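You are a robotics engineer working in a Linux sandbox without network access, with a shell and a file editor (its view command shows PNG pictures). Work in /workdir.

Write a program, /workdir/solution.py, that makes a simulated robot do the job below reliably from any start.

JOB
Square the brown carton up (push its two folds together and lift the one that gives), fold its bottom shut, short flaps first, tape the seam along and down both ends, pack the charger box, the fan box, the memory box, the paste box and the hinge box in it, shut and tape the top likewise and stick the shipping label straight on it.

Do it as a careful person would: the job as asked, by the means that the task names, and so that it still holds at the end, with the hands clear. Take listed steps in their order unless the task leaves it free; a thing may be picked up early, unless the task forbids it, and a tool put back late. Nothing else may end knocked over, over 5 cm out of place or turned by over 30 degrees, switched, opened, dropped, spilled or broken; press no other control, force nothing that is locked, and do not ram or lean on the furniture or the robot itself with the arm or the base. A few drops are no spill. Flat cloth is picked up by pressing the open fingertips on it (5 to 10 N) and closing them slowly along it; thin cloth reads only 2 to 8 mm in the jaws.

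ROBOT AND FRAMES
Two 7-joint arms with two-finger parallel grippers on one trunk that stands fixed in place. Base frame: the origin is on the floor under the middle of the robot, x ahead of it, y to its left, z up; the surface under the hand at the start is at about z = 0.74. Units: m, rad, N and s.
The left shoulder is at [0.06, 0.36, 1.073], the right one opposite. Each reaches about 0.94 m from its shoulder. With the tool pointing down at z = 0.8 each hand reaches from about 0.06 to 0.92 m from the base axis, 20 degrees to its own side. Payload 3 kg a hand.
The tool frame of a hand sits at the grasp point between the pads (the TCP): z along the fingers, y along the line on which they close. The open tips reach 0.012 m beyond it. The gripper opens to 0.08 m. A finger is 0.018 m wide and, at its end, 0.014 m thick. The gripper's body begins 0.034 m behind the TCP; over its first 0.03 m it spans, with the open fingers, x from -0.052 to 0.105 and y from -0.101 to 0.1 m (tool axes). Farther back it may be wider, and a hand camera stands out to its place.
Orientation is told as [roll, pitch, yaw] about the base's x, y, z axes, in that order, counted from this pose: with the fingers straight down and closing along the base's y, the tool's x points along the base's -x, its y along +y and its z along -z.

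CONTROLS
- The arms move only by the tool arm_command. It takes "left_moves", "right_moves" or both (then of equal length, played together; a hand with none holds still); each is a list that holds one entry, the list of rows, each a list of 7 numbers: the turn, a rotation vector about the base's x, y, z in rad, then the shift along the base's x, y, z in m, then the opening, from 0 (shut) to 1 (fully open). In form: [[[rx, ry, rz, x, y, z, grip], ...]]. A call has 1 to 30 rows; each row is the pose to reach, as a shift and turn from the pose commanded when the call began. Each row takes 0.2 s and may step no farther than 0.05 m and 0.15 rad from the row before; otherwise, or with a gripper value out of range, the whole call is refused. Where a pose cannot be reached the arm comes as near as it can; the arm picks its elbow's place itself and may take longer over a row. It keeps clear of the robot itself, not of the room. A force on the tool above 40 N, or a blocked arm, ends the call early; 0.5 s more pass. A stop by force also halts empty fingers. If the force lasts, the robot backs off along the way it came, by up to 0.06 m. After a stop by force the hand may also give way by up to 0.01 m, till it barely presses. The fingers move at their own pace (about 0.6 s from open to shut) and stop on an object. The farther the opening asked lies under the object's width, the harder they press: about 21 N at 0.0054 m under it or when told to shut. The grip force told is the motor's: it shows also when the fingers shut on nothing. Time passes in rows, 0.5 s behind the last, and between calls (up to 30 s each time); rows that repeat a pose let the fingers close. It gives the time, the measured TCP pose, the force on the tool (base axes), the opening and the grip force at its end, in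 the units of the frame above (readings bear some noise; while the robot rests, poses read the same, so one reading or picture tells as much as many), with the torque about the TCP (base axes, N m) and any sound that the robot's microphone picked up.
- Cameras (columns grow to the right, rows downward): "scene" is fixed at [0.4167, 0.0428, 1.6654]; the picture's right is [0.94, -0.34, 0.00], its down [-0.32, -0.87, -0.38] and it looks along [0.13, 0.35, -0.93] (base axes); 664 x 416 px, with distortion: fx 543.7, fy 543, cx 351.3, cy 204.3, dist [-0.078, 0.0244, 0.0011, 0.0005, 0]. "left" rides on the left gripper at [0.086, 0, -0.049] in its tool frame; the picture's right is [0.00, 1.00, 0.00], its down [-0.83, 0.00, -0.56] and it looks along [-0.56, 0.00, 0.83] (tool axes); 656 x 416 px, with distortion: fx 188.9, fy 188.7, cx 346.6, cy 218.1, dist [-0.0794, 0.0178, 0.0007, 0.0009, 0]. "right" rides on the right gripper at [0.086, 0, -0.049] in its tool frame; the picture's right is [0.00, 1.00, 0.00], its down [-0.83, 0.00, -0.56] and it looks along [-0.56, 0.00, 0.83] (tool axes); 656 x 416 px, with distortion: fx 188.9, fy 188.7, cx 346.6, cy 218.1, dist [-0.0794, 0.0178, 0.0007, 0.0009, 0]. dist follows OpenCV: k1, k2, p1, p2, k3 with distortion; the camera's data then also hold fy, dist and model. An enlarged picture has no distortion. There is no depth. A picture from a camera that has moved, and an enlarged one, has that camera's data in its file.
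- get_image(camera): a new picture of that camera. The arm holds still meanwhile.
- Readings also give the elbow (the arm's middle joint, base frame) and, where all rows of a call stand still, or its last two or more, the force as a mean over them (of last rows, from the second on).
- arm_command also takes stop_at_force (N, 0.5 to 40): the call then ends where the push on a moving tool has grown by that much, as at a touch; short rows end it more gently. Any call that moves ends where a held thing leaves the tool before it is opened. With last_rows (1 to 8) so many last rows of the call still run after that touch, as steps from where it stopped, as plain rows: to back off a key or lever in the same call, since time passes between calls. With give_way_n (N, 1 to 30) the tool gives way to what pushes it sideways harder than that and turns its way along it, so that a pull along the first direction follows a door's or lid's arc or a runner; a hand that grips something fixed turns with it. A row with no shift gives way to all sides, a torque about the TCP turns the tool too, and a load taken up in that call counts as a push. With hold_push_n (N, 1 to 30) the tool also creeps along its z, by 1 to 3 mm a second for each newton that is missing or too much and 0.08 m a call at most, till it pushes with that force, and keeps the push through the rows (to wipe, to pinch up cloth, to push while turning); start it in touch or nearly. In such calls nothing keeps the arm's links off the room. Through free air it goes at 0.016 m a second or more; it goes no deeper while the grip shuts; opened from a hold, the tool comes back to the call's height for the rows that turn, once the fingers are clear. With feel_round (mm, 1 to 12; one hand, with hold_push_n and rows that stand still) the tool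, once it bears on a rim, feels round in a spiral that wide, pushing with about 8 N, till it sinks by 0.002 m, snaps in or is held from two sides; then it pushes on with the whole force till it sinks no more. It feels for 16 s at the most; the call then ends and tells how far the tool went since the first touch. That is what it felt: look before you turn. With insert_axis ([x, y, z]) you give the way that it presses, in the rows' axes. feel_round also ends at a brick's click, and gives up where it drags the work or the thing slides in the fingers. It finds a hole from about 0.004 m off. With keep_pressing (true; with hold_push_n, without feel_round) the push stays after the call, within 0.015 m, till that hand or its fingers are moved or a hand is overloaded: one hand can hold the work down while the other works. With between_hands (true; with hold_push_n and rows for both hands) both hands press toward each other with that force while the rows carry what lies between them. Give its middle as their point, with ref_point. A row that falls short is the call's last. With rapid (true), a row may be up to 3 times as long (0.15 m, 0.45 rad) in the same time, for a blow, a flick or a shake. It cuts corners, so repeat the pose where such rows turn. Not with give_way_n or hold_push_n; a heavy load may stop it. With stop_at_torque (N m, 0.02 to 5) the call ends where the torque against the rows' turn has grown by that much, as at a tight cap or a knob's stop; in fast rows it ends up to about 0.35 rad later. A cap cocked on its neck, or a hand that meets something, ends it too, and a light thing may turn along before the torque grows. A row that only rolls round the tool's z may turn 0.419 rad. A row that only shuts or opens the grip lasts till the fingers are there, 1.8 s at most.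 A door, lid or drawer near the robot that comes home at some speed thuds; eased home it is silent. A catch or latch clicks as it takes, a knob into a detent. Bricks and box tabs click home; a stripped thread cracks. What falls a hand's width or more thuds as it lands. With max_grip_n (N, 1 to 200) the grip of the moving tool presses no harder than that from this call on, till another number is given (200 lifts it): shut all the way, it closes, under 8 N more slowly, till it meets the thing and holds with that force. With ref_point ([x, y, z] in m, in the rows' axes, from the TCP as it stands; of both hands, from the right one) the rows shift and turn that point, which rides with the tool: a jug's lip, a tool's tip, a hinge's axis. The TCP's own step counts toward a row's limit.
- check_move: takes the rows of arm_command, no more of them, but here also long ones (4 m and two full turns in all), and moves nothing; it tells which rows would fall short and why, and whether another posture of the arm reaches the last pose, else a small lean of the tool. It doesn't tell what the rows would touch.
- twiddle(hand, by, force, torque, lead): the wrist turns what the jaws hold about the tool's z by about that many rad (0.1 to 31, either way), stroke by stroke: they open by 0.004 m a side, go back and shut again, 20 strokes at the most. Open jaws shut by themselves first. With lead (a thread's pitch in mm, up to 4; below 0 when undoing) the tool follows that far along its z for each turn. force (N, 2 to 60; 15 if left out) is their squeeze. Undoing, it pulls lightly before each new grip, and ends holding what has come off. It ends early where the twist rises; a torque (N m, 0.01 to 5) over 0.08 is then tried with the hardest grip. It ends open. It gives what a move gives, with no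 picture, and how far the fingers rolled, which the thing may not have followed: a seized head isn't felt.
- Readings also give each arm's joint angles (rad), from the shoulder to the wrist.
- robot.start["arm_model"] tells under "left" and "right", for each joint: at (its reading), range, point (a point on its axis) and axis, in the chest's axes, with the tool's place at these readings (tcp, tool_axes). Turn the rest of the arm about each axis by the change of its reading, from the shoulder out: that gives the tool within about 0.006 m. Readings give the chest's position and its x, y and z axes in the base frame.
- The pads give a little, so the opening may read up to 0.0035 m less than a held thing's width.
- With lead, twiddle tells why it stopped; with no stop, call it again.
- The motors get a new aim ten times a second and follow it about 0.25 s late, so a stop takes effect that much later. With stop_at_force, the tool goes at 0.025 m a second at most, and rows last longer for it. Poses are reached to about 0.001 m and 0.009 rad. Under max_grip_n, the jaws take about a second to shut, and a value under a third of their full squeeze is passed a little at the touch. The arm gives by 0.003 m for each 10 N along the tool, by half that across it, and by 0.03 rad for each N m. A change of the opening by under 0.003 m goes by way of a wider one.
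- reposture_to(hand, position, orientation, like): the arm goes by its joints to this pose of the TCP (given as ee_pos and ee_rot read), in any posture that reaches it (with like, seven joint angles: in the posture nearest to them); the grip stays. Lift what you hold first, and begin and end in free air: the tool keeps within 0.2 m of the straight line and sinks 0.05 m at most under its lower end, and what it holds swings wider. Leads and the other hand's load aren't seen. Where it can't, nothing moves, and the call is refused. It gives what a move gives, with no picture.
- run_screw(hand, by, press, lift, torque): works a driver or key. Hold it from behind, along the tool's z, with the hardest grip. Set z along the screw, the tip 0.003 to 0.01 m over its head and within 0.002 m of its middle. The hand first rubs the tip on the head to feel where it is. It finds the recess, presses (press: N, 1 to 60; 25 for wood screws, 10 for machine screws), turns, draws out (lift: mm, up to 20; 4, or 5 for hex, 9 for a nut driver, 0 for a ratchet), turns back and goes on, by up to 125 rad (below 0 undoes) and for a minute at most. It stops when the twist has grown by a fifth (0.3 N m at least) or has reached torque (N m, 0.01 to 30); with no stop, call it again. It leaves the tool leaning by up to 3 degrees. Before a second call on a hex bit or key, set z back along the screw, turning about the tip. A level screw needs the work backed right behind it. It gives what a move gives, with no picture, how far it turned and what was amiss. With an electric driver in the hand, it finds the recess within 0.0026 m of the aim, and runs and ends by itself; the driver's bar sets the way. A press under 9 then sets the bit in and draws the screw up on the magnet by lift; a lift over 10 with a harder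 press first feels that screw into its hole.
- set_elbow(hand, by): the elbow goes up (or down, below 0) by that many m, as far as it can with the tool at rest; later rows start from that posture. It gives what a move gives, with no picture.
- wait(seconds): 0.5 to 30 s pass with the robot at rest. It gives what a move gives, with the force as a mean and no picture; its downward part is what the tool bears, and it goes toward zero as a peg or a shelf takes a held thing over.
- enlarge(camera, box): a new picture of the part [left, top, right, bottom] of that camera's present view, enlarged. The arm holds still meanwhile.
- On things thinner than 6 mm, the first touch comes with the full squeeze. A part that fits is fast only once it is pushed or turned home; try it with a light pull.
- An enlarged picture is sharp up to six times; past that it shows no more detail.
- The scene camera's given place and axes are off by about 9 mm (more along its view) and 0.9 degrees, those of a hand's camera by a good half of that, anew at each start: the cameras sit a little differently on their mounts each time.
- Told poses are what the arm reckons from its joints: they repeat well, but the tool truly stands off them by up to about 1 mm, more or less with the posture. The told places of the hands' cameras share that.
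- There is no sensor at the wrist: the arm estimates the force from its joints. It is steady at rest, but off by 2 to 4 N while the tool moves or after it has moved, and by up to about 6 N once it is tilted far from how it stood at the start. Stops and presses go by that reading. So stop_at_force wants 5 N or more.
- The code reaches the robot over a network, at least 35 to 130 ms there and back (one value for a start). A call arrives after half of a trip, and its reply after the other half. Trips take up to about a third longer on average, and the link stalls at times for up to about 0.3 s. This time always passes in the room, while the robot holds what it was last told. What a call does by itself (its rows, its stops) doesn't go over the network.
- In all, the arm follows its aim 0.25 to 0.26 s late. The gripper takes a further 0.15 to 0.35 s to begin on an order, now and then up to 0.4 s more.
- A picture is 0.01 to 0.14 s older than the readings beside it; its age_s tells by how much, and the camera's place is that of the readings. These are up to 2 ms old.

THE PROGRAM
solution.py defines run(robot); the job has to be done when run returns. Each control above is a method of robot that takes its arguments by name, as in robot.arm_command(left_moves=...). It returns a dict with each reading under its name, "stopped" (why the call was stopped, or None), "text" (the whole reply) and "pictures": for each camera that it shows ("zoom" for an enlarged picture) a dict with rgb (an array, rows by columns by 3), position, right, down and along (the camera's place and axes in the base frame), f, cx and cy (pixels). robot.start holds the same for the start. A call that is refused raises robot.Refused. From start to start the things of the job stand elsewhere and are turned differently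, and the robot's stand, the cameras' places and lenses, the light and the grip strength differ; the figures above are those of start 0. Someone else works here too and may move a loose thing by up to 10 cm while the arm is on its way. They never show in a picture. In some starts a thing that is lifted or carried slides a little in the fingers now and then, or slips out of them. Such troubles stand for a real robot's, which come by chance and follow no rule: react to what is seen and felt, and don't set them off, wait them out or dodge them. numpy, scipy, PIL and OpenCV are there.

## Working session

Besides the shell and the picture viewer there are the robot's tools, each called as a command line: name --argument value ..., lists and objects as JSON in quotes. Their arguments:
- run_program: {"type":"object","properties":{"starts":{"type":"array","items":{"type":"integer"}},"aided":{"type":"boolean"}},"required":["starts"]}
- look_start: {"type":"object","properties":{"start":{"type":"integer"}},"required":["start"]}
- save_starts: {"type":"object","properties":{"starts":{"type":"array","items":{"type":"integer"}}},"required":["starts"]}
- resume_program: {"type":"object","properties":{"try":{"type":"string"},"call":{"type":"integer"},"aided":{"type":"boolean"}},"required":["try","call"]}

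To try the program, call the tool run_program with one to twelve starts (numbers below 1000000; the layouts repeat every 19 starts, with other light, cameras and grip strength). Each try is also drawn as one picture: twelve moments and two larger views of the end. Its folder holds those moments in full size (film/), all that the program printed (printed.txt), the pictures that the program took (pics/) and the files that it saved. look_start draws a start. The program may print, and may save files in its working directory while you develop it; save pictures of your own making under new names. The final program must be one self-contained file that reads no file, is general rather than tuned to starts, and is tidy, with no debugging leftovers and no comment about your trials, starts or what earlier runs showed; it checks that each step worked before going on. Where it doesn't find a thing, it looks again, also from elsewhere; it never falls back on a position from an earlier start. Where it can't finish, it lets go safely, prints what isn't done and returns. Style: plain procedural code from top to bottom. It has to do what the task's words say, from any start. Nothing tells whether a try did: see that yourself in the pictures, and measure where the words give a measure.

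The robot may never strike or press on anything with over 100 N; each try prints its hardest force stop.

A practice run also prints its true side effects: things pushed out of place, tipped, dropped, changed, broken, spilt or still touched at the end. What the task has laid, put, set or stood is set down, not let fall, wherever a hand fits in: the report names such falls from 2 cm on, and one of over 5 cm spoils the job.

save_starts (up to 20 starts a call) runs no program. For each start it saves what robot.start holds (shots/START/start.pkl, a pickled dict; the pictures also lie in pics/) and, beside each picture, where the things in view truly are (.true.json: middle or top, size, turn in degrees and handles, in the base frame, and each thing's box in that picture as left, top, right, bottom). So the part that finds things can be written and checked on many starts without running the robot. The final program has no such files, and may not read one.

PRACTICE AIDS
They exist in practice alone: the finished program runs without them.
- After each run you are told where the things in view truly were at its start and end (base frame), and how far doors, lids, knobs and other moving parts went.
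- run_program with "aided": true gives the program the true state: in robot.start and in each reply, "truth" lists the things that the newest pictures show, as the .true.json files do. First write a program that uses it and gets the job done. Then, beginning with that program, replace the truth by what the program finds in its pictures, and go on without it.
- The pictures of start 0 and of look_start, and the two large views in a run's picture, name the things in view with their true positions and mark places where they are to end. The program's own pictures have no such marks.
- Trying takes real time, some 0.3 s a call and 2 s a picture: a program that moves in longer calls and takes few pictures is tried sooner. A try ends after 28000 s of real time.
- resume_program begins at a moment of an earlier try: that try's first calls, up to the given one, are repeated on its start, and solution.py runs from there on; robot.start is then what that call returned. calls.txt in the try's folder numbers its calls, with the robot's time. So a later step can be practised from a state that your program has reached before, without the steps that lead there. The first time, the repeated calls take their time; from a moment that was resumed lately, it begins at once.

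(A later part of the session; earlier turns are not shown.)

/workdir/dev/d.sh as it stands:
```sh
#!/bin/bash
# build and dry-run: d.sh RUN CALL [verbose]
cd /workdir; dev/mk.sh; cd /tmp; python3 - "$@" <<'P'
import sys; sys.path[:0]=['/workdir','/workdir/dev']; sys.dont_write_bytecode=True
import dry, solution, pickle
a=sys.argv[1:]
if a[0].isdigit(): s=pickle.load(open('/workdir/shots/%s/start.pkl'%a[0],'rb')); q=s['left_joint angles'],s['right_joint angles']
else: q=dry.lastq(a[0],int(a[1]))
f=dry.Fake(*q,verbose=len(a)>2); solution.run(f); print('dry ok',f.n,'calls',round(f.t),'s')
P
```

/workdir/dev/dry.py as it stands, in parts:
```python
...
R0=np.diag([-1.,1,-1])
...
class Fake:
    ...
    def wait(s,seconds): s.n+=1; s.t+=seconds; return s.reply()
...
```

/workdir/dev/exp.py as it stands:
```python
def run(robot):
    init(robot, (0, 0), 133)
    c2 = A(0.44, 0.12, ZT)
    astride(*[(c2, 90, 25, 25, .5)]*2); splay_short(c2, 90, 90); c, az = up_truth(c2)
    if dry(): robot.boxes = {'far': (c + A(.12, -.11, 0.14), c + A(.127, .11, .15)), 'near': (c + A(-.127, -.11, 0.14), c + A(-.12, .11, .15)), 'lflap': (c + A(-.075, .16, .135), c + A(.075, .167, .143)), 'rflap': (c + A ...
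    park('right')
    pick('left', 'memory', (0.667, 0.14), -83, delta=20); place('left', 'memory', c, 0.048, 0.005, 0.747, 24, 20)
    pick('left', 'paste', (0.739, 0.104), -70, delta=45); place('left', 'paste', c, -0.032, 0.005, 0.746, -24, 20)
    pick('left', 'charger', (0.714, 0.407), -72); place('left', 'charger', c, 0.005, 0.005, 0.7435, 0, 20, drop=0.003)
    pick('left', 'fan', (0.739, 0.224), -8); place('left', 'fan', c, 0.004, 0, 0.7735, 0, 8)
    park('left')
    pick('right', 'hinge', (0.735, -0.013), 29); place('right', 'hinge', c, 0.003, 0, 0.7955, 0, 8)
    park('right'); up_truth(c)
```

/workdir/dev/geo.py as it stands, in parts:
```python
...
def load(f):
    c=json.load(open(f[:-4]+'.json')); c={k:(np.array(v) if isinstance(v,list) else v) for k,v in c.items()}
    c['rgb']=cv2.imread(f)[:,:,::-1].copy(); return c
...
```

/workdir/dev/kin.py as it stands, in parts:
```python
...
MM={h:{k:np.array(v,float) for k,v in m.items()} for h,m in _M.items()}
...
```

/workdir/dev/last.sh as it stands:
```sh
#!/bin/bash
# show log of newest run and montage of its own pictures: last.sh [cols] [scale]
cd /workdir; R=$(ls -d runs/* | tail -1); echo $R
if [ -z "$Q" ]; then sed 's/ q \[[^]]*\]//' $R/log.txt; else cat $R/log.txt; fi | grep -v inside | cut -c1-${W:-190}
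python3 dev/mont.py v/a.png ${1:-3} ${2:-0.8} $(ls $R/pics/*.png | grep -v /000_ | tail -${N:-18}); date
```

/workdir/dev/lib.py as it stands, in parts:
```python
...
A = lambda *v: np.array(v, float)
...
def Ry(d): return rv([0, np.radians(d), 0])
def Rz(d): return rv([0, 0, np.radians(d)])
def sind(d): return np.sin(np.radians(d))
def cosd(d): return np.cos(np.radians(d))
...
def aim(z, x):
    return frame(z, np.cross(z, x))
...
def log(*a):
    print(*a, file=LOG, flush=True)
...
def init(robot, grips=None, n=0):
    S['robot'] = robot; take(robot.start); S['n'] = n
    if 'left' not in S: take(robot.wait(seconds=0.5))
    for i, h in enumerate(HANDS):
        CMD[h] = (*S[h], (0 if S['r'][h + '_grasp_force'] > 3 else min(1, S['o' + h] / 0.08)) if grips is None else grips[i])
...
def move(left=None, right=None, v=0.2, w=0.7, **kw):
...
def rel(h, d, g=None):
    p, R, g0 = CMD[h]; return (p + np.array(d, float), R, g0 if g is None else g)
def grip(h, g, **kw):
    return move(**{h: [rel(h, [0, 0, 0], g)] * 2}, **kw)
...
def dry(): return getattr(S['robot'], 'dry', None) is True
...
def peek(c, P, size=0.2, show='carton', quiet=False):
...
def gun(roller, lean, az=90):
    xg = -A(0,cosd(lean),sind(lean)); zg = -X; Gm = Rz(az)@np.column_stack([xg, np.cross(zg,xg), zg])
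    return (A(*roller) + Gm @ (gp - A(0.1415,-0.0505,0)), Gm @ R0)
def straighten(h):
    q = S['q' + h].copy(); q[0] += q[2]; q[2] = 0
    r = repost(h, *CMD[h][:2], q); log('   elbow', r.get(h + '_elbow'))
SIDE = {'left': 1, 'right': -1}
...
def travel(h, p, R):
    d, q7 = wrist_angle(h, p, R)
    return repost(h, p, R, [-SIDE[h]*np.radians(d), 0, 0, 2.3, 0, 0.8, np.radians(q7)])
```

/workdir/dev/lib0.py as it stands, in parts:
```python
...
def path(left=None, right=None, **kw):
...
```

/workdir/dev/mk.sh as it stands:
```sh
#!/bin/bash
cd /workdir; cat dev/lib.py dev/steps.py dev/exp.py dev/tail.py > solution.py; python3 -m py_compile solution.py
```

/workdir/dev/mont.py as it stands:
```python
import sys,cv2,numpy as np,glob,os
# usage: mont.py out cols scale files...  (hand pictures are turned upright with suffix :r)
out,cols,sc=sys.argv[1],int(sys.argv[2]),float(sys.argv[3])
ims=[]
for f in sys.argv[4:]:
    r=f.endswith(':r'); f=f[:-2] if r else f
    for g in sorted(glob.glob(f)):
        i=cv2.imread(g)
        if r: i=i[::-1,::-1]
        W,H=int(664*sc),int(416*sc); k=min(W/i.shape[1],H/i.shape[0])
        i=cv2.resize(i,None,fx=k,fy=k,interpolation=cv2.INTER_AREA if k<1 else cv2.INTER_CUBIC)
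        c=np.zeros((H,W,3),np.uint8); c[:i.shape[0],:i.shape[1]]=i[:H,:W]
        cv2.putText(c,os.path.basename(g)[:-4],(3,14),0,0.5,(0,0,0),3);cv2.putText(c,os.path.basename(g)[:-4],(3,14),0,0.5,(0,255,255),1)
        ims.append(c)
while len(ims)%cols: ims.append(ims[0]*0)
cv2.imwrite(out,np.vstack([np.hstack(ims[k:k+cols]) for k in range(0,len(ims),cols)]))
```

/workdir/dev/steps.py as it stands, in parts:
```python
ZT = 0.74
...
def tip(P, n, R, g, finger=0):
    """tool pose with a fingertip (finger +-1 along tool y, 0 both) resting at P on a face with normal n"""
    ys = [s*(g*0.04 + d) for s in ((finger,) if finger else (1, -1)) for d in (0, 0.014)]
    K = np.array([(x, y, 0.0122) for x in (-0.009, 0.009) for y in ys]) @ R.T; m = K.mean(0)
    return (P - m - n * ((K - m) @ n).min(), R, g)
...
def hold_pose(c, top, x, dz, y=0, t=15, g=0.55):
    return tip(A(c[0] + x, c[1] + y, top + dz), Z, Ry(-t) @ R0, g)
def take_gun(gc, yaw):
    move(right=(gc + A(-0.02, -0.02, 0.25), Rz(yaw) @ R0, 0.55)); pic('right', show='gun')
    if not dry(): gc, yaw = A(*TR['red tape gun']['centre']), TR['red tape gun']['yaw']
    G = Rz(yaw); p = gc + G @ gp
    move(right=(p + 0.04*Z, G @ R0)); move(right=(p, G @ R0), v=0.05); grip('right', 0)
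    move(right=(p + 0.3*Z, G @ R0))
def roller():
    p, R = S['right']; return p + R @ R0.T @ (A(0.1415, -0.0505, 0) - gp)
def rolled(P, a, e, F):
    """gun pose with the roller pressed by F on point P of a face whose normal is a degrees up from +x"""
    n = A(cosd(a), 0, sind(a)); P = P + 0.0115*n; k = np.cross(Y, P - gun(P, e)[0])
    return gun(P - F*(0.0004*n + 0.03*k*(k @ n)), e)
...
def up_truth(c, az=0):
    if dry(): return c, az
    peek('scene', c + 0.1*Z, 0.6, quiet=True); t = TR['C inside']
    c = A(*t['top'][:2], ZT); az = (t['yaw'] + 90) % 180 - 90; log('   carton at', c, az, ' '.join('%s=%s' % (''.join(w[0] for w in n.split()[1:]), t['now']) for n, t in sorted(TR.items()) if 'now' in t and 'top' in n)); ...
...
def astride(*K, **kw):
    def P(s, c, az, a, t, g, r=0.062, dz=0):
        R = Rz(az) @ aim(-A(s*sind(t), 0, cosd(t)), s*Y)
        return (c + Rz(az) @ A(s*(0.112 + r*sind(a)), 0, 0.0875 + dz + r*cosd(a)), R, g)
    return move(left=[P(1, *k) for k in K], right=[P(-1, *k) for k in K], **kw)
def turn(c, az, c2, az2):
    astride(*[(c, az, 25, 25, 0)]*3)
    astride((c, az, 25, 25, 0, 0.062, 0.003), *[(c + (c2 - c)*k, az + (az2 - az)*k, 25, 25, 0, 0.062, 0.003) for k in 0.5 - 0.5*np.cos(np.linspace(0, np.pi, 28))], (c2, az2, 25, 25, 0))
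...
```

resume_program --try "026_start13" --call 133 --aided true

```text
start 13: the program ran to its end; ended at 360 s after 76 calls; force stops 0; side effects: none; picture: runs/027_start13/film.png
truly, at the start (base frame, m): brown carton middle [0.477, 0.163, 0.742], turned -69.0 degrees; charger box middle [0.714, 0.407, 0.755], turned -72.0 degrees; brown carton inside top [0.44, 0.149, 0.818], turned -69.0 degrees; fan box middle [0.739, 0.224, 0.751], turned -98.0 degrees; memory box middle [0.667, 0.14, 0.749], turned -83.0 degrees; paste box middle [0.739, 0.104, 0.752], turned -70.0 degrees; hinge box middle [0.735, -0.013, 0.752], turned 29.0 degrees; shipping label middle [0.48, 0.459, 0.815], turned -92.0 degrees; label feeder middle [0.506, 0.458, 0.777], turned -92.0 degrees; brown carton left top flap middle [0.538, 0.225, 0.748], turned to 0.0 degrees (shut 90.0, open 0.0); brown carton left wall middle [0.464, 0.196, 0.748], turned to 2.0 degrees (shut 90.0, open 0.0); brown carton back top flap middle [0.609, 0.054, 0.751], turned to 0.0 degrees (shut 90.0, open 0.0); brown carton front top flap middle [0.555, 0.194, 0.742], turned to 0.0 degrees (shut 90.0, open 0.0); brown carton left bottom flap middle [0.389, 0.167, 0.748], turned to 0.0 degrees (shut 90.0, open 0.0); brown carton back wall middle [0.531, 0.024, 0.751], turned to 178.0 degrees (shut 90.0, open 0.0); red tape gun middle [0.552, -0.161, 0.769], turned 10.0 degrees
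truly, at the end (base frame, m): brown carton middle [0.363, 0.115, 0.787], turned 89.0 degrees; charger box middle [0.426, 0.119, 0.759], turned 1.0 degrees; brown carton inside top [0.44, 0.114, 0.748], turned 89.0 degrees; fan box middle [0.44, 0.117, 0.785], turned -90.0 degrees; memory box middle [0.431, 0.168, 0.756], turned 3.0 degrees; paste box middle [0.431, 0.074, 0.759], turned -5.0 degrees; hinge box middle [0.438, 0.117, 0.808], turned 0.0 degrees; shipping label middle [0.48, 0.459, 0.815], turned -92.0 degrees; red lead middle [0.469, -0.342, 0.743]; red plug middle [0.578, -0.311, 0.745], turned -90.0 degrees; red plug middle [0.578, -0.373, 0.745], turned -90.0 degrees; brown carton left top flap middle [0.44, -0.022, 0.856], turned to -45.0 degrees (shut 90.0, open 0.0); red tape gun middle [0.553, -0.16, 0.769], turned 10.0 degrees; yellow lead middle [0.469, -0.466, 0.743]; yellow plug middle [0.58, -0.435, 0.746], turned -90.0 degrees; yellow plug middle [0.58, -0.497, 0.746], turned -90.0 degrees
truly, parts that move: brown carton left top flap turns from 90 (shut) to 0 (open) degrees: 0 at the start, -91.8 to 0 on the way, -45 at the end; brown carton left wall turns from 90 (shut) to 0 (open) degrees: 2 at the start, 2 to 87.5 on the way, 87.5 at the end; brown carton back top flap turns from 90 (shut) to 0 (open) degrees: 0 at the start, -40.4 to 0 on the way, -40.2 at the end; brown carton front top flap turns from 90 (shut) to 0 (open) degrees: 0 at the start, -40.9 to 0 on the way, -40.7 at the end; brown carton left bottom flap turns from 90 (shut) to 0 (open) degrees: 0 at the start, 0 to 90 on the way, 89.9 at the end; brown carton back wall turns from 90 (shut) to 0 (open) degrees: 178 at the start, 92.5 to 178 on the way, 92.5 at the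 end; brown carton right top flap turns from 90 (shut) to 0 (open) degrees: -0 at the start, -90.7 to -0 on the way, -44.5 at the end; brown carton right wall turns from 90 (shut) to 0 (open) degrees: 87.4 at the start, 87.4 to 87.5 on the way, 87.5 at the end
```

```bash
cd /workdir && W=170 dev/last.sh 4 0.55
```

```text
runs/027_start13
#134 t251 l p [0.4393 0.2588 0.8838] err [-0.7  0.6  0.1] 0.9 F [1.2, 0.0, 0.0] o 0.04 
#134 t251 r p [ 0.4419 -0.0203  0.8822] err [ 1.9 -2.1 -1.5] 1.2 F [-0.8, 1.5, -1.2] o 0.0402 
#135 t253 l p [0.44   0.3161 0.8427] err [ 0.  -0.9  1. ] 0.9 F [-0.1, -2.4, 4.0] o 0.0402 
#135 t253 r p [ 0.4424 -0.0785  0.8413] err [ 2.4 -1.5 -0.4] 1.2 F [0.3, 2.3, 5.0] o 0.0404 
#136 t255 l p [0.4388 0.3127 0.9419] err [-1.2 -0.  -0.1] 1.1 F [0.9, -0.3, 0.1] o 0.04 
#136 t255 r p [ 0.4421 -0.0738  0.9406] err [ 2.1 -1.1 -1.4] 0.9 F [0.3, 2.6, -1.9] o 0.04 
   carton at [0.439 0.114 0.74 ] 89.0 ftf=-40.7 ltf=-45.1 rtf=-44.5
#139 repost right [ 0.4496 -0.2999  1.0501] 
#140 repost left [0.6471 0.1399 0.9702] 
#141 t264 l p [0.667  0.1395 0.7996] err [ 0.  -0.5 -0.4] 0.2 F [-0.9, -1.1, 0.6] o 0.0651 
#142 t265 l p [0.6669 0.1405 0.7602] err [-0.1  0.5  0.2] 0.2 F [0.3, 1.0, 0.3] o 0.0651 
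#143 t267 l p [0.667  0.1403 0.7604] err [0.  0.3 0.4] 0.2 F [-0.1, 1.0, 2.3] o 0.0406 
#144 t269 l p [0.6467 0.14   0.9791] err [-0.3  0.  -0.9] 0.2 F [0.9, 0.0, -0.2] o 0.0406 
  held memory yaw -65.0 tilt 1 in tool [-0.0033 -0.0006  0.0097]
#147 repost left [0.4339 0.1618 0.9803] 
#148 t273 l p [0.4348 0.1618 0.8518] err [ 0.8 -0.2 -0.2] 0.3 F [-0.2, -0.5, 0.1] o 0.0406 
#149 t275 l p [0.4336 0.162  0.7811] err [-0.4  0.  -0.9] 0.3 F [-1.2, 0.6, -0.7] o 0.0406 
#151 t277 l p [0.4335 0.1621 0.7811] err [-0.5  0.1 -0.9] 0.3 F [-0.8, 0.5, -0.4] o 0.0585 
#152 t278 l p [0.4339 0.1621 0.982 ] err [-0.1  0.1 -0. ] 0.3 F [-0.6, -0.2, 0.5] o 0.0585 
  peek#153 btf=-40.2 bw=92.5 fbf=90.2 ftf=-40.7 ltf=-45.1 rbf=89.9 rtf=-44.5 rw=87.5
      C [0.363, 0.115, 0.787] yaw 89.0 tilt 90 [0.742, 0.833] 
      memory box [0.431, 0.168, 0.756] yaw 3.0 tilt 0 [0.747, 0.765] [0.08, 0.042, 0.018]
#154 repost left [0.7187 0.104  0.9694] 
#155 t283 l p [0.739  0.1041 0.8059] err [ 0.   0.1 -0.1] 0.2 F [1.1, -0.3, -0.1] o 0.0634 
#156 t284 l p [0.7396 0.1039 0.767 ] err [ 0.6 -0.1  1. ] 0.2 F [-0.6, -0.7, 0.9] o 0.0634 
#157 t286 l p [0.7395 0.104  0.7674] err [0.5 0.  1.4] 0.2 F [0.2, -0.5, 2.2] o 0.0244 
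#158 t288 l p [0.7192 0.1041 0.9805] err [0.2 0.1 0.5] 0.2 F [0.0, -0.6, -1.1] o 0.0244 
  held paste yaw -26.0 tilt 1 in tool [-0.0055 -0.0007  0.0139]
#160 repost left [0.434  0.0817 0.98  ] 
#161 t292 l p [0.4342 0.082  0.8518] err [ 0.2  0.  -0.4] 0.3 F [-0.4, -1.6, -1.1] o 0.0244 
#162 t295 l p [0.4339 0.0821 0.7828] err [-0.1  0.1  0.6] 0.4 F [-1.1, -1.9, 2.5] o 0.0244 
#164 t296 l p [0.434  0.0821 0.7817] err [ 0.   0.1 -0.5] 0.2 F [-0.5, -1.3, -1.1] o 0.0425 
#165 t298 l p [0.4337 0.0826 0.9823] err [-0.3  0.6  0.1] 0.2 F [-0.6, -2.0, -1.6] o 0.0425 
  peek#166 btf=-40.2 bw=92.5 ftf=-40.7 lbf=89.9 ltf=-45.0 lw=87.5 rtf=-44.5 rw=87.5
      C [0.363, 0.115, 0.787] yaw 89.0 tilt 90 [0.742, 0.833] 
      memory box [0.431, 0.168, 0.756] yaw 3.0 tilt 0 [0.747, 0.765] [0.08, 0.042, 0.018]
      paste box [0.431, 0.074, 0.759] yaw -5.0 tilt 0 [0.747, 0.771] [0.07, 0.026, 0.024]
#167 repost left [0.6939 0.4074 0.9701] 
#168 t302 l p [0.714  0.4064 0.8126] err [ 0.  -0.6  0.6] 0.1 F [0.1, 0.0, 1.6] o 0.0625 
#169 t303 l p [0.714  0.4063 0.7725] err [ 0.  -0.7  0.5] 0.1 F [-0.8, 0.1, 0.3] o 0.0625 
#170 t305 l p [0.7139 0.4063 0.7714] err [-0.1 -0.7 -0.6] 0.2 F [-1.0, 0.0, 0.0] o 0.0477 
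#171 t307 l p [0.6936 0.4066 0.9794] err [-0.4 -0.4 -0.6] 0.3 F [1.4, -1.3, -2.9] o 0.0477 
  held charger yaw -72.0 tilt 0 in tool [-0.0018 -0.0004  0.0163]
#173 repost left [0.4342 0.1192 0.9797] 
#174 t311 l p [0.4341 0.1187 0.8574] err [ 0.1 -0.3  0.2] 0.0 F [-0.3, -0.8, -1.8] o 0.0477 
#175 t314 l p [0.4337 0.1185 0.7878] err [-0.3 -0.5  0.6] 0.1 F [-0.7, 0.0, -2.7] o 0.0477 
#177 t315 l p [0.4336 0.1185 0.7879] err [-0.4 -0.5  0.7] 0.1 F [-0.6, 0.1, -1.3] o 0.0637 
#178 t317 l p [0.4333 0.1187 0.9875] err [-0.7 -0.3  0.3] 0.1 F [-1.3, -0.9, -0.3] o 0.0637 
  peek#179 btf=-40.2 bw=92.5 fbf=90.2 ftf=-40.7 ltf=-45.0 lw=87.5 rtf=-44.5 rw=87.5
      C [0.363, 0.115, 0.787] yaw 89.0 tilt 90 [0.742, 0.833] 
      charger box [0.426, 0.119, 0.759] yaw 1.0 tilt 0 [0.744, 0.774] [0.09, 0.048, 0.03]
      memory box [0.431, 0.168, 0.756] yaw 3.0 tilt 0 [0.747, 0.765] [0.08, 0.042, 0.018]
      paste box [0.431, 0.074, 0.759] yaw -5.0 tilt 0 [0.747, 0.771] [0.07, 0.026, 0.024]
#180 repost left [0.7196 0.2238 0.9696] 
#181 t321 l p [0.739  0.2242 0.8054] err [0.  0.2 1.4] 0.2 F [-0.3, -0.6, -0.7] o 0.0686 
#182 t322 l p [0.7387 0.2242 0.7649] err [-0.3  0.2  0.9] 0.2 F [0.7, -0.6, -0.6] o 0.0686 
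#183 t324 l p [0.7385 0.2243 0.7639] err [-0.5  0.3 -0.1] 0.0 F [1.0, -0.9, -1.0] o 0.0542 
#184 t326 l p [0.7183 0.2238 0.981 ] err [-0.7 -0.2  1. ] 0.0 F [-0.3, -0.2, -0.2] o 0.0542 
  held fan yaw -98.0 tilt 0 in tool [-0.0036 -0.0006  0.0126]
#186 repost left [0.4391 0.1181 0.9801] 
#187 t330 l p [0.4393 0.1182 0.8685] err [0.3 0.2 0. ] 0.2 F [1.6, -0.4, 0.1] o 0.0542 
#188 t332 l p [0.4391 0.1176 0.798 ] err [ 0.1 -0.4 -0.5] 0.2 F [0.1, 1.1, 0.1] o 0.0542 
#190 t334 l p [0.439  0.1176 0.7981] err [ 0.  -0.4 -0.4] 0.2 F [0.2, 0.7, 0.2] o 0.0712 
#191 t335 l p [0.4388 0.1182 0.9984] err [-0.2  0.2 -0.1] 0.1 F [-0.9, -1.6, -1.0] o 0.0712 
  peek#192 btf=-40.2 bw=92.5 fbf=90.2 ftf=-40.7 ltf=-45.0 lw=87.5 rtf=-44.5 rw=87.5
      C [0.363, 0.115, 0.787] yaw 89.0 tilt 90 [0.742, 0.833] 
      charger box [0.426, 0.119, 0.759] yaw 1.0 tilt 0 [0.744, 0.774] [0.09, 0.048, 0.03]
      fan box [0.44, 0.117, 0.785] yaw -90.0 tilt 0 [0.774, 0.796] [0.055, 0.055, 0.022]
      memory box [0.431, 0.168, 0.756] yaw 3.0 tilt 0 [0.747, 0.765] [0.08, 0.042, 0.018]
      paste box [0.431, 0.074, 0.759] yaw -5.0 tilt 0 [0.747, 0.771] [0.07, 0.026, 0.024]
#193 repost left [0.5596 0.3895 1.1996] 
#194 repost right [ 0.7146 -0.0132  0.9693] 
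#195 t343 r p [ 0.7353 -0.0128  0.8062] err [0.3 0.2 0.2] 0.1 F [-0.9, -0.5, -1.5] o 0.0481 
#196 t345 r p [ 0.7354 -0.0129  0.7673] err [0.4 0.1 1.3] 0.1 F [-1.6, 2.2, -0.5] o 0.0481 
#197 t347 r p [ 0.7355 -0.0128  0.7669] err [0.5 0.2 0.9] 0.2 F [-2.6, 1.9, 1.3] o 0.0331 
#198 t348 r p [ 0.7145 -0.0131  0.9806] err [-0.5 -0.1  0.6] 0.1 F [-0.1, 1.4, -1.8] o 0.0331 
  held hinge yaw 29.0 tilt 0 in tool [-0.0017  0.0003  0.0145]
#201 repost right [0.4385 0.1172 0.98  ] 
#202 t352 r p [0.4393 0.117  0.893 ] err [0.3 0.  0.5] 0.2 F [-0.1, 1.8, -3.0] o 0.0331 
#203 t354 r p [0.4389 0.117  0.823 ] err [-0.1  0.   0.5] 0.2 F [-1.2, 1.1, -1.3] o 0.0331 
#205 t356 r p [0.439  0.1168 0.822 ] err [ 0.  -0.2 -0.5] 0.2 F [-2.7, 0.9, -1.6] o 0.0502 
#206 t358 r p [0.4397 0.1164 1.022 ] err [ 0.7 -0.6 -0.5] 0.2 F [0.0, 2.0, -2.2] o 0.0502 
  peek#207 btf=-40.2 bw=92.5 fbf=90.2 ftf=-40.7 ltf=-45.0 lw=87.5 rtf=-44.5 rw=87.5
      C [0.363, 0.115, 0.787] yaw 89.0 tilt 90 [0.742, 0.833] 
      charger box [0.426, 0.119, 0.759] yaw 1.0 tilt 0 [0.744, 0.774] [0.09, 0.048, 0.03]
      fan box [0.44, 0.117, 0.785] yaw -90.0 tilt 0 [0.774, 0.796] [0.055, 0.055, 0.022]
      memory box [0.431, 0.168, 0.756] yaw 3.0 tilt 0 [0.747, 0.765] [0.08, 0.042, 0.018]
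      paste box [0.431, 0.074, 0.759] yaw -5.0 tilt 0 [0.747, 0.771] [0.07, 0.026, 0.024]
      hinge box [0.438, 0.117, 0.808] yaw 0.0 tilt 0 [0.796, 0.82] [0.075, 0.034, 0.024]
#208 repost right [ 0.4497 -0.2999  1.0498] 
   carton at [0.44  0.114 0.74 ] 89.0 btf=-40.2 ftf=-40.7 ltf=-45.0 rtf=-44.5
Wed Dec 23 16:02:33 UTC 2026
```

View /workdir/v/a.png

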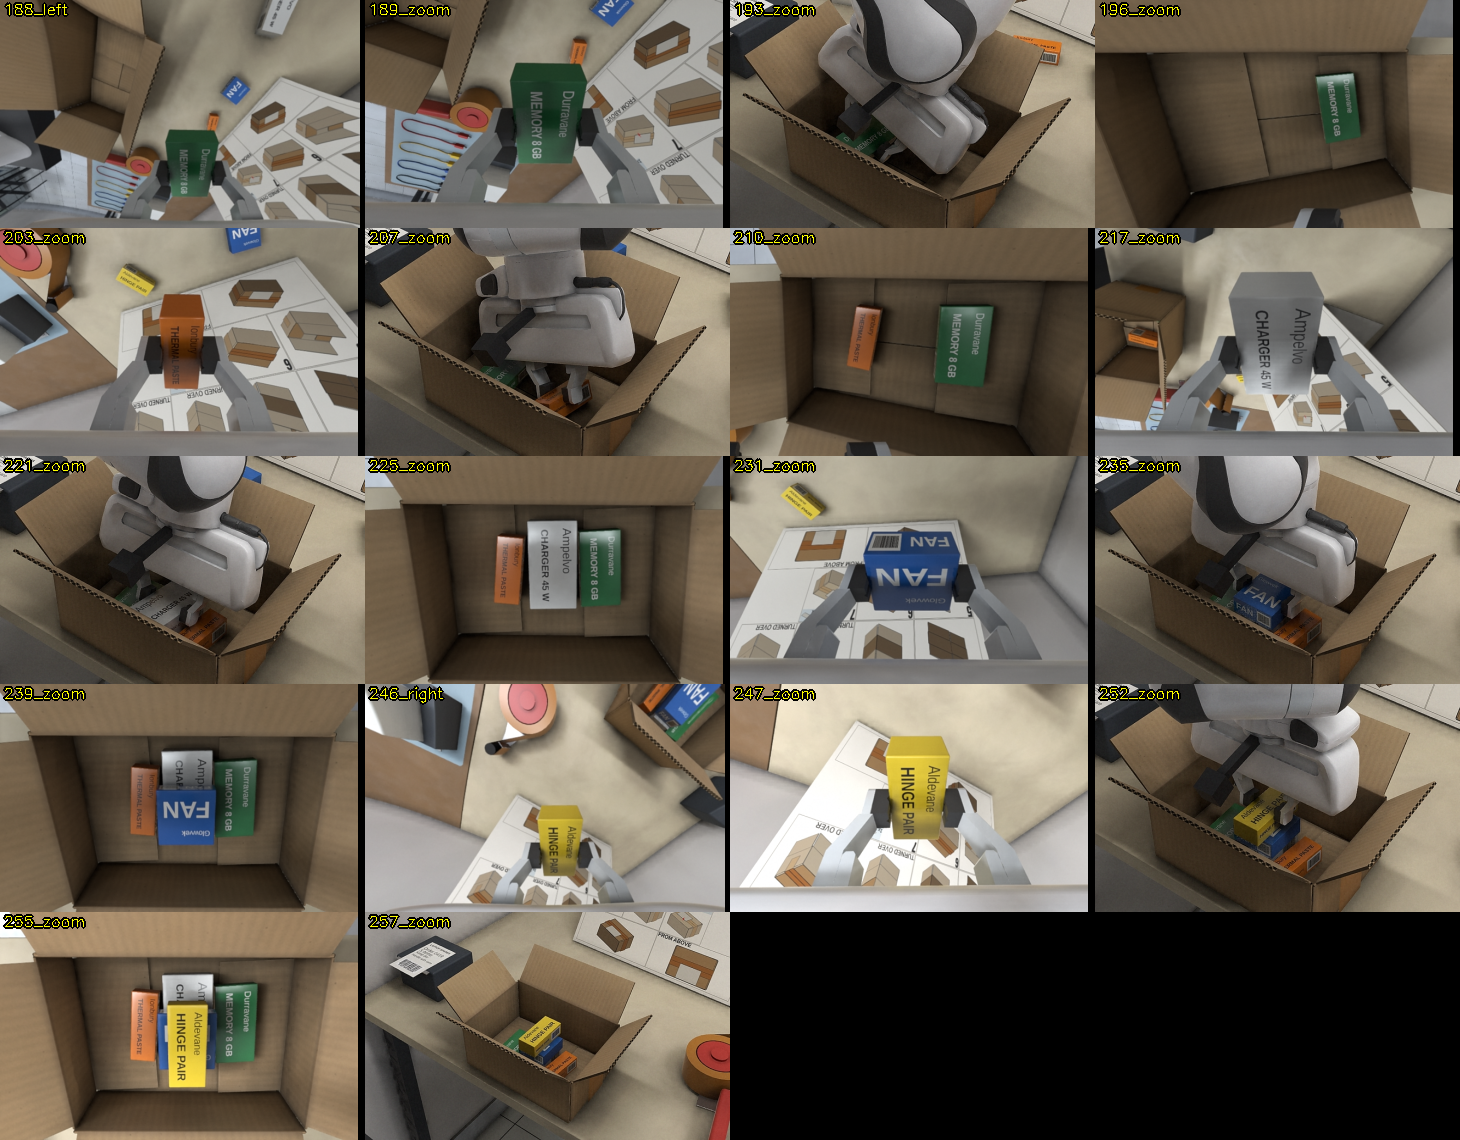

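```bash
cd /workdir
cp dev/exp.py dev/exp_packT.py; tail -3 runs/027_start13/calls.txt; python3 - <<'E'
import json,glob
for s in range(19):
    T={}
    for f in glob.glob('shots/%d/**/*.true.json'%s,recursive=True):
        d=json.load(open(f)); d=d if isinstance(d,list) else d.get('things',d)
        for t in d: T[t['name']]=t
    g=lambda n:('%.3f %.3f %4d'%(*T[n].get('centre',T[n].get('top'))[:2],T[n]['yaw'])) if n in T else '-'
    print(s,'| gun',g('red tape gun'),'| in',g('brown carton inside'),'| label',g('shipping label'))
E
```

```text
207 357.8 s enlarge
208 360.0 s reposture_to
209 360.1 s enlarge
0 | gun 0.552 -0.061   10 | in 0.461 0.328  -86 | label 0.421 0.530  -75
1 | gun 0.552 -0.161   10 | in 0.473 0.215  -90 | label 0.523 0.440  -90
2 | gun 0.552 -0.161   10 | in 0.498 0.205 -106 | label 0.486 0.436 -115
3 | gun 0.602 -0.161   10 | in 0.519 0.195  -99 | label 0.527 0.425 -103
4 | gun 0.602 -0.161   10 | in 0.523 0.215  -90 | label 0.573 0.440  -90
5 | gun 0.452 -0.111   10 | in 0.326 0.224  -77 | label 0.411 0.455  -92
6 | gun 0.552 -0.161   10 | in 0.476 0.176 -111 | label 0.450 0.432  -99
7 | gun 0.552 -0.161   10 | in 0.497 0.164  -77 | label 0.416 0.420 -100
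8 | gun 0.552 -0.161   10 | in 0.448 0.208  -96 | label 0.551 0.442 -103
9 | gun 0.552 -0.111   10 | in 0.484 0.294 -102 | label 0.541 0.493  -96
10 | gun 0.552 -0.161   10 | in 0.432 0.193  -75 | label 0.438 0.447  -86
11 | gun 0.602 -0.111   10 | in 0.481 0.251  -94 | label 0.587 0.506 -104
12 | gun 0.502 -0.111   10 | in 0.390 0.243  -92 | label 0.426 0.458  -84
13 | gun 0.552 -0.161   10 | in 0.440 0.149  -69 | label 0.480 0.459  -92
14 | gun 0.552 -0.111   10 | in 0.473 0.265  -90 | label 0.523 0.490  -90
15 | gun 0.552 -0.161   10 | in 0.479 0.162 -112 | label 0.530 0.406  -84
16 | gun 0.502 -0.111   10 | in 0.423 0.265  -90 | label 0.473 0.490  -90
17 | gun 0.652 -0.161   10 | in 0.587 0.218  -87 | label 0.596 0.428  -90
18 | gun 0.552 -0.161   10 | in 0.437 0.174  -90 | label 0.508 0.450  -88
```

```bash
cd /workdir && python3 - <<'E'
s=open('dev/steps.py').read()
s+='''
def fold_short(c, zh, amax=158, wide=0):
    def P(s, a, dz=0, out=0, g=1):
        t = np.interp(a, [90, 150], [20, 14]); r = np.interp(a, [60, 130], [0.047, 0.035])
        R = aim(A(-s*sind(t), 0, -cosd(t)), s*Y); d = A(-s*sind(a), 0, cosd(a)); n = A(s*cosd(a), 0, sind(a))
        return tip(A(c[0] + s*(0.11 + out), c[1], zh + dz) + r*d + 0.0035*n, n, R, g, np.sign(-s*R[0, 1]))
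    def B(*K, **kw): return move(left=[P(1, *k) for k in K], right=[P(-1, *k) for k in K], **kw)
    B((-20, 0.07, wide, .2), (-20, -0.012, wide, .2), (-20, 0, 0, .2), *[(a, 0, 0, min(1, .4 + a/60)) for a in np.linspace(-10, amax, 15)]); peek('scene', c+0.08*Z, 0.5)
    wait(20)
    B((130,), (90,), (60, .08)); peek('scene', c+0.08*Z, 0.5, show='box')
def fold_long(c, zh, wide=0):
    def P(s, a, dz=0, out=0):
        t = np.interp(a, [0, 60], [25, 45]); r = np.interp(a, [45, 75], [0.06, 0.04])
        R = aim(A(0, -s*sind(t), -cosd(t)), s*Y); d = A(0, -s*sind(a), cosd(a)); n = A(0, s*cosd(a), sind(a))
        return tip(A(c[0], c[1] + s*(0.075 + out), zh + dz) + r*d + 0.0035*n, n, R, 0.4)
    def B(*K, **kw): return move(left=[P(1, *k) for k in K], right=[P(-1, *k) for k in K], **kw)
    for h in HANDS: travel(h, *P(SIDE[h], -20, 0.1, wide + 0.03)[:2])
    B((-20, 0.05, wide), (-20, -0.02, wide), (-20,), *[(a,) for a in range(-10, 41, 5)]); peek('scene', c+0.08*Z, 0.5)
    B(*[(a,) for a in range(45, 91, 5)]); peek('scene', c+0.08*Z, 0.5)
    B((94,), (98,)); peek('scene', c+0.08*Z, 0.5); wait(10); B((70,), (45,), (30, .05)); peek('scene', c+0.08*Z, 0.5)
'''
open('dev/steps.py','w').write(s)
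E
cat > dev/exp.py <<'E'
def run(robot):
    init(robot, (.6, .6), 209)
    c = A(0.44, 0.114, ZT); c2 = A(0.48, 0.07, ZT)
    travel('left', A(0.36, 0.44, 0.92), Ry(-30) @ Rz(-90) @ R0); peek('left', A(0.46, 0.459, 0.81), 0.25, show='label')
    travel('left', c + A(0, 0.17, 0.25), Rz(90) @ aim(-A(sind(25), 0, cosd(25)), Y)); travel('right', c + A(0, -0.17, 0.25), Rz(90) @ aim(A(sind(25), 0, -cosd(25)), -Y))
    astride((c, 90, 42, 25, .6, .062, .05), (c, 90, 42, 25, .6), (c, 90, 25, 25, .3))
    turn(c, 90, c2, 0)
    astride(*[(c2, 0, 25, 25, .5)]*2, (c2, 0, 36, 25, .5), (c2, 0, 36, 25, .5, .1, .02)); c, az = up_truth(c2); peek('scene', c+0.08*Z, 0.5, show='box')
    fold_short(c, 0.8275, wide=0.055)
    move(right=rel('right', A(-0.02, -0.2, 0.03)), left=rel('left', A(0, 0.1, 0.03)))
    fold_long(c, 0.831, wide=0.045)
E
dev/d.sh 027_start13 209
```

```text
#1 run:314 repost FAILS l joint 0.000 q4; l wall -0.027 cam
#2 run:315 repost l joint 0.000 q4; l wall -0.027 cam
#8 fold_short:298  r joint 0.031 q1; arms 0.079 hand/hand
#10 fold_short:300  arms 0.079 hand/hand
#11 run:320 SHORT right row 6 by 0.062 r joint 0.000 q1
#12 fold_long:307 repost r joint 0.000 q1
#13 fold_long:307 repost r joint 0.000 q1; r gun 0.009 hand
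#14 fold_long:308  arms 0.063 wrist/wrist
#15 fold_long:309  arms 0.060 cam/cam
#16 fold_long:310  arms 0.069 cam/cam
#18 fold_long:310  arms 0.060 cam/cam
dry ok 18 calls 75 s
```

```bash
cd /workdir && ls runs/017_start13 | head; for r in 017 020; do echo == $r; sed 's/ q \[[^]]*\]//' runs/${r}_start13/log.txt | cut -c1-150 | head -24; done; grep -n -A3 "heard\|roller" runs/019_start13/log.txt | grep "heard\|roller" | head -30
```

```text
calls.txt
film
film.png
log.txt
pics
printed.txt
solution.py
== 017
#59 t131 l p [0.4277 0.1421 1.0501] err [0.7 0.1 0.1] 0.3 F [2.1, -2.2, -0.2] o 0.0322 
#59 t131 r p [ 0.5008 -0.18    1.0498] err [ 0.8  0.  -0.2] 0.5 F [-0.7, 3.3, 0.1] o 0.0315 
#60 t132 l p [0.4125 0.061  0.9656] err [ 0.7 -1.   0.2] 0.3 F [2.5, 0.8, 1.1] o 0.0442 
#61 t134 l p [0.4128 0.0614 0.9234] err [ 1.  -0.6  5. ] 0.2 F [0.5, 2.0, 13.9] o 0.0436 
  peek#63 bbf=90.3 btf=1.6 bw=92.6 fbf=90.3 ftf=0.2 lbf=90.2 rbf=90.8 rtf=-0.0 rw=87.4
      C [0.499, 0.139, 0.861] yaw -179.0 tilt 90 [0.816, 0.907] 
#64 t135 r p [ 0.5323 -0.1801  1.0188] err [ 0.3  0.9 -0.2] 0.3 F [-0.4, 0.7, -1.0] o 0.0436 
  pic#65 bbf=90.3 btf=1.6 bw=92.6 fbf=90.3 lbf=90.2 rbf=90.8 rtf=-0.0 rw=87.4
      C [0.499, 0.139, 0.861] yaw -179.0 tilt 90 [0.816, 0.907]
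      C inside [0.5, 0.062, 0.901] yaw -179.0 tilt None 
#66 t137 r p [ 0.5164 -0.1964  0.8108] err [ 1.1  0.5 -0.2] 0.2 F [-1.4, 1.4, -1.0] o 0.0436 
#67 t139 r p [ 0.5157 -0.196   0.7713] err [0.4 0.9 0.3] 0.2 F [-0.3, 0.6, -1.5] o 0.0436 
#68 t140 r p [ 0.5154 -0.1963  0.7714] err [0.1 0.6 0.4] 0.2 F [-0.4, -0.5, -1.2] o 0.0218 
#69 t143 r p [ 0.5154 -0.1961  1.0709] err [ 0.1  0.8 -0.1] 0.3 F [0.4, 0.6, -6.1] o 0.0218 
#70 t147 r p [0.6785 0.06   1.1542] err [ 0.9  0.  -0.9] 0.2 F [0.6, 1.9, -1.8] o 0.0218 
#71 t148 r p [0.6583 0.0599 1.0454] err [ 0.7 -0.1  0.3] 0.3 F [-1.4, 0.8, -1.4] o 0.0218 
#72 wait FL [0.9, 1.7, 12.9] [-0.1, 0.22, 0.02] FR [-1.5, 0.4, -1.5] [-0.43, 0.33, 0.15]
#73 t151 r p [0.6465 0.0605 1.0448] err [ 1.9  0.5 -0.3] 1.0 F [3.9, -0.3, -3.3] o 0.0218 
#74 wait FL [0.7, 1.4, 13.0] [-0.06, 0.23, 0.05] FR [3.9, -0.4, -2.4] [-0.51, -0.33, 0.31]
   roller [ 0.0117 -0.0005 -0.05  ]
  peek#75 bbf=90.3 bw=92.6 fbf=90.3 lbf=90.2 rbf=90.8 rtf=-0.0 rw=87.4
      C [0.499, 0.139, 0.861] yaw -179.0 tilt 90 [0.816, 0.907] 
      C inside [0.5, 0.062, 0.901] yaw -179.0 tilt None  
      red tape gun [0.665, 0.063, 1.006] yaw 4.0 tilt 90 [0.849, 1.162] 
== 020
#94 t180 l p [0.5696 0.1613 1.0379] err [-1.7 -0.6 -3.5] 0.3 F [0.6, -1.0, -1.4] o 0.0602 
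#94 t180 r p [0.2546 0.0101 1.1276] err [ 0.9 -0.3 -0.3] 0.1 F [0.7, 1.2, -3.6] o 0.0218 
#95 t185 r p [ 0.5141 -0.1855  0.8004] err [ 0.5 -0.5 -0.6] 0.1 F [0.3, 0.5, -4.4] o 0.0218 
#96 t187 r p [ 0.5139 -0.1856  0.7726] err [ 0.3 -0.6  0.6] 0.1 F [0.2, 0.7, -4.2] o 0.0218 
#97 t188 r p [ 0.5146 -0.185   0.7715] err [ 1.   0.  -0.5] 0.1 F [0.9, 1.6, -1.0] o 0.0439 
#98 t190 r p [ 0.5144 -0.1853  0.9708] err [ 0.8 -0.3 -0.2] 0.2 F [-1.3, 1.3, -2.1] o 0.0439 
  pic#99 bbf=90.3 btf=0.5 bw=92.6 fbf=90.3 lw=87.4 rbf=90.8 rw=87.4
      C [0.5, 0.141, 0.861] yaw -179.0 tilt 90 [0.816, 0.907]
      C inside [0.501, 0.064, 0.901] yaw -179.0 tilt None 
      red tape gun [0.553, -0.16, 0.769] yaw 10.0 tilt 0 [0.74, 0.798]
#100 t193 r p [0.3009 0.0602 0.9199] err [ 0.9 -1.8 -0.1] 0.3 F [0.1, 1.0, -0.4] o 0.0439 
  peek#102 bbf=90.3 btf=0.5 bw=92.6 fbf=90.3 ftf=1.3 lw=87.4 rbf=90.8 rtf=-0.0 rw=87.4
      C [0.5, 0.141, 0.861] yaw -179.0 tilt 90 [0.816, 0.907] 
      C inside [0.501, 0.064, 0.901] yaw -179.0 tilt None  
#103 t198 l p [0.6354 0.112  1.0496] err [-34.6  50.  149.6] 50.6 F [0.2, 1.3, 0.3] o 0.0602 
     left hand out of reach, approached as far as the arm can row 18 (row 18: the arm would meet the other arm; short by 0.008 m and 0.105 rad)
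ABORT move failed
2:     heard rip
3:   roller [ 0.1249 -0.001  -0.0428] T [-0.42, -0.64, 0.15]
5:     heard rip
6:   roller [ 0.1245 -0.0004 -0.0055] T [-0.39, -0.39, 0.01]
8:     heard rip, rip
9:   roller [0.0633 0.0004 0.0104] T [-0.14, 0.12, 0.21]
18:     heard rip, rip, rip, rip
20:     heard rip
21:   roller [-0.1084  0.0001  0.0096] T [-0.3, -0.64, 0.37]
28:     heard rip
29:   roller [-0.1249 -0.0004 -0.0551] T [-0.32, 0.81, 0.17]
34:   roller [-0.1246  0.0006 -0.0552] T [-0.29, 0.82, 0.35]
36:     heard snap
37:   roller [-0.1251  0.0002 -0.055 ] T [-0.63, 0.94, 0.13]
39:   roller [-0.1457  0.0001 -0.0598] T [-0.58, 0.4, 0.25]
```

```bash
cd /workdir && for r in 017 020; do sed -n '/^def run/,/^_run/p' runs/${r}_start13/solution.py | head -9 | cut -c1-260; done
```

```text
def run(robot):
    init(robot, (.4, .4), 58)
    c = A(0.497, 0.062, ZT); top = 0.9105
    move(left=(c + A(-0.07, 0.08, 0.31), R0), right=(A(0.5, -0.18, 1.05), R0))
    move(left=[hold_pose(c, top, -0.08, 0.07, t=25), hold_pose(c, top, -0.08, 0.04, t=25)])
    move(left=hold_pose(c, top, -0.08, -0.007, t=25), v=0.05); peek('scene', c+0.15*Z, 0.5)
    take_gun(A(0.552, -0.161, 0.769), 10)
    xw = c[0] + 0.1135
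    def G(x, z, e): return gun((x, c[1], z), e)
def run(robot):
    init(robot, (.75, 0), 93)
    c = A(0.498, 0.062, ZT); top = 0.9088
    move(left=rel('left', (0, 0.1, 0.12)), right=rel('right', (0, -0.05, 0.12))); sync('left')
    G = Rz(10); p = A(0.552, -0.161, 0.769) + G @ gp
    move(right=[(p + 0.3*Z, G @ R0), (p + 0.03*Z, G @ R0)]); move(right=(p + 0.001*Z, G @ R0), v=0.03); grip('right', 0.55); move(right=(p + 0.2*Z, G @ R0)); pic('right', show='gun')
    move(right=[(A(0.33, -0.1, 1.0), R0), (A(0.30, 0.062, 0.92), Ry(-10) @ R0)]); peek('right', c + A(-0.11, 0, 0.13), 0.2)
    move(left=[(A(0.6, 0.15, 1.05), Rz(90) @ R0), (A(0.68, 0.062, 1.05), Rz(179) @ R0), (A(0.67, 0.062, 0.9), Rz(179) @ R0)]); peek('left', c + A(0.11, 0, 0.13), 0.2)
    move(left=rel('left', 0.15*Z), right=rel('right', (0.1, -0.25, 0.1))); peek('left', c + A(0, 0, 0.17), 0.3)
```

```bash
cd /workdir && cat >> dev/steps.py <<'E'
def tape(c, top, gc):
    far = A(c[0]+0.1135, c[1], top); near = A(c[0]-0.1135, c[1], top); mid = A(c[0], c[1], top)
    def step(*K, v=0.04):
        r = move(right=[rolled(*k) for k in K], v=v); log('   roller', roller() - mid); return r
    move(left=(mid + A(-0.07, 0.08, 0.14), R0), right=(mid + A(0, -0.24, 0.14), R0)); straighten('left'); straighten('right')
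    move(left=[hold_pose(c, top, -0.08, 0.07, t=25), hold_pose(c, top, -0.08, 0.04, t=25)])
    move(left=hold_pose(c, top, -0.08, -0.0053, t=25), v=0.05); peek('scene', mid, 0.5)
    take_gun(gc, 10)
    move(right=gun(far + A(0.045, 0, 0.06), 88)); move(right=gun(far + A(0.025, 0, -0.05), 88))
    for F in (4.5, 6, 7.5, 9):
        if 'heard' in step((far - 0.05*Z, 0, 88, F), (far - 0.043*Z, 0, 88, F)) or dry(): break
    step((far - 0.006*Z, 0, 88, F), *[(far - A(.003, 0, .003), a, 88 - a/12, F) for a in (30, 60)], (far - 0.006*X, 90, 80, 9), (far - 0.05*X, 90, 80, 11)); peek('scene', mid, 0.5)
    move(left=[rel('left', 0.03*Z), (mid + A(-0.05, 0.2, 0.09), R0)])
    step(*[(far - 0.05*X + k*(near + 0.056*X - far), 90, 80 - 42*k, 10 - 2*k) for k in np.arange(1, 7)/6])
    move(left=[(mid + A(0.06, 0.2, 0.09), R0), hold_pose(c, top, 0.07, 0.02, t=-10, g=.75)]); move(left=hold_pose(c, top, 0.07, -0.005, t=-10, g=.75), v=0.03)
    step(*[(near - A(-.003, 0, .003), a, 36, F) for a in (120, 150)], (near - 0.006*Z, 180, 35, F), (near - 0.073*Z, 180, 35, F)); peek('scene', mid, 0.5)
    for e in (42, 48, 54, 60):
        r = step((near - 0.073*Z, 180, e, F))
        if 'snap' in r.get('heard', ''): break
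    step((near - A(0.02, 0, 0.073), 180, e, 0))
    move(left=rel('left', (0, 0.1, 0.15)), right=rel('right', (0, -0.05, 0.18)))
    G = Rz(10); p = gc + G @ gp
    move(right=[(p + 0.3*Z, G @ R0), (p + 0.03*Z, G @ R0)]); move(right=(p + 0.001*Z, G @ R0), v=0.03); grip('right', 0.55); move(right=(p + 0.2*Z, G @ R0)); peek('scene', mid, 0.5, show='gun box')
E
cat > dev/exp.py <<'E'
def run(robot):
    init(robot, (.6, .6), 209)
    c = A(0.44, 0.114, ZT); c2 = A(0.48, 0.07, ZT)
    travel('left', A(0.42, 0.41, 0.9), R0); peek('left', A(0.46, 0.459, 0.81), 0.25, show='label')
    travel('left', c + A(0, 0.17, 0.25), Rz(90) @ aim(-A(sind(25), 0, cosd(25)), Y)); travel('right', c + A(0, -0.17, 0.25), Rz(90) @ aim(A(sind(25), 0, -cosd(25)), -Y))
    astride((c, 90, 42, 25, .6, .062, .05), (c, 90, 42, 25, .6), (c, 90, 25, 25, .3))
    turn(c, 90, c2, 0)
    astride(*[(c2, 0, 25, 25, .5)]*2, (c2, 0, 36, 25, .5), (c2, 0, 36, 25, .5, .1, .06)); c, az = up_truth(c2); peek('scene', c+0.08*Z, 0.5, show='box')
    straighten('right')
    fold_short(c, 0.8275, wide=0.055)
    move(right=rel('right', A(0, -0.2, 0.03)), left=rel('left', A(0, 0.1, 0.03)))
    fold_long(c, 0.831, wide=0.045)
    c, az = up_truth(c)
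    tape(c, 0.8328, A(0.553, -0.16, 0.769))
E
dev/d.sh 027_start13 209
```

```text
#7 astride:280  r joint 0.090 q1; arms 0.080 elbow/flange
#8 run:342 repost r joint 0.090 q1; arms 0.080 elbow/flange
#9 fold_short:298  arms 0.079 hand/hand
#11 fold_short:300  arms 0.079 hand/hand
#15 fold_long:308  arms 0.063 wrist/wrist
#16 fold_long:309  arms 0.060 cam/cam
#17 fold_long:310  arms 0.069 cam/cam
#19 fold_long:310  arms 0.060 cam/cam
#20 tape:315  arms 0.072 wrist/wrist
#24 tape:317  l joint 0.014 q7
#25 take_gun:225  l joint 0.014 q7
#26 take_gun:228  l joint 0.014 q7
#27 take_gun:228  l joint 0.014 q7; r gun 0.006 cam; arms 0.071 hand/wrist
#28 take_gun:228  l joint 0.014 q7; r gun 0.006 cam; arms 0.071 hand/wrist
#29 take_gun:229  l joint 0.014 q7
#30 tape:319  l joint 0.014 q7
#31 tape:319  l joint 0.014 q7
#32 step:314  l joint 0.014 q7
#33 step:314  l joint 0.014 q7
#34 tape:323  arms 0.058 hand/hand
#43 step:314  arms 0.065 wrist/hand
#44 step:314  arms 0.071 wrist/hand
#47 tape:333  r gun 0.007 cam
#48 tape:333  r gun 0.007 cam
dry ok 49 calls 146 s
```

```bash
cd /workdir && grep "^#61\|^#60" runs/017_start13/log.txt | sed 's/.* q /q /'; dev/d.sh 027_start13 209 v | sed -n '20,26p'; python3 -c "
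import sys; sys.path.insert(0,'dev')
from kin import *
print(MM['left']['range'].T)"
```

```text
q [-0.56 -0.89  1.47  2.62  1.06  0.6   0.09] 
q [-0.66 -0.84  1.64  2.61  1.17  0.48  0.04] 
#22 tape:315 repost  [ 0.5 -0.3  0.1  2.6  0.   0.8  0.5] [ 0.4 -0.1  0.   2.5  0.   0.8  0.4]
#23 tape:316   [ 0.1  0.   0.6  2.7 -1.2  0.3  1.8] [ 0.4 -0.1  0.   2.5  0.   0.8  0.4]
#24 tape:317  l joint 0.014 q7 [ 0.1  0.2  0.5  2.6 -1.5  0.3  2.1] [ 0.4 -0.1  0.   2.5  0.   0.8  0.4]
#25 take_gun:225  l joint 0.014 q7 [ 0.1  0.2  0.5  2.6 -1.5  0.3  2.1] [ 0.4 -0.1 -0.   2.3 -0.   0.9  0.2]
#26 take_gun:228  l joint 0.014 q7 [ 0.1  0.2  0.5  2.6 -1.5  0.3  2.1] [ 0.4  0.3 -0.   2.4  0.   0.4  0.2]
#27 take_gun:228  l joint 0.014 q7; r gun 0.006 cam; arms 0.071 hand/wrist [ 0.1  0.2  0.5  2.6 -1.5  0.3  2.1] [ 0.4  0.4 -0.   2.4  0.   0.3  0.2]
#28 take_gun:228  l joint 0.014 q7; r gun 0.006 cam; arms 0.071 hand/wrist [ 0.1  0.2  0.5  2.6 -1.5  0.3  2.1] [ 0.4  0.4 -0.   2.4  0.   0.3  0.2]
[[-2.86234 -1.72788 -2.86234  0.10472 -2.86234 -0.57596 -3.64774]
 [ 2.86234  1.72788  2.86234  3.03687  2.86234  3.12414  2.07694]]
```

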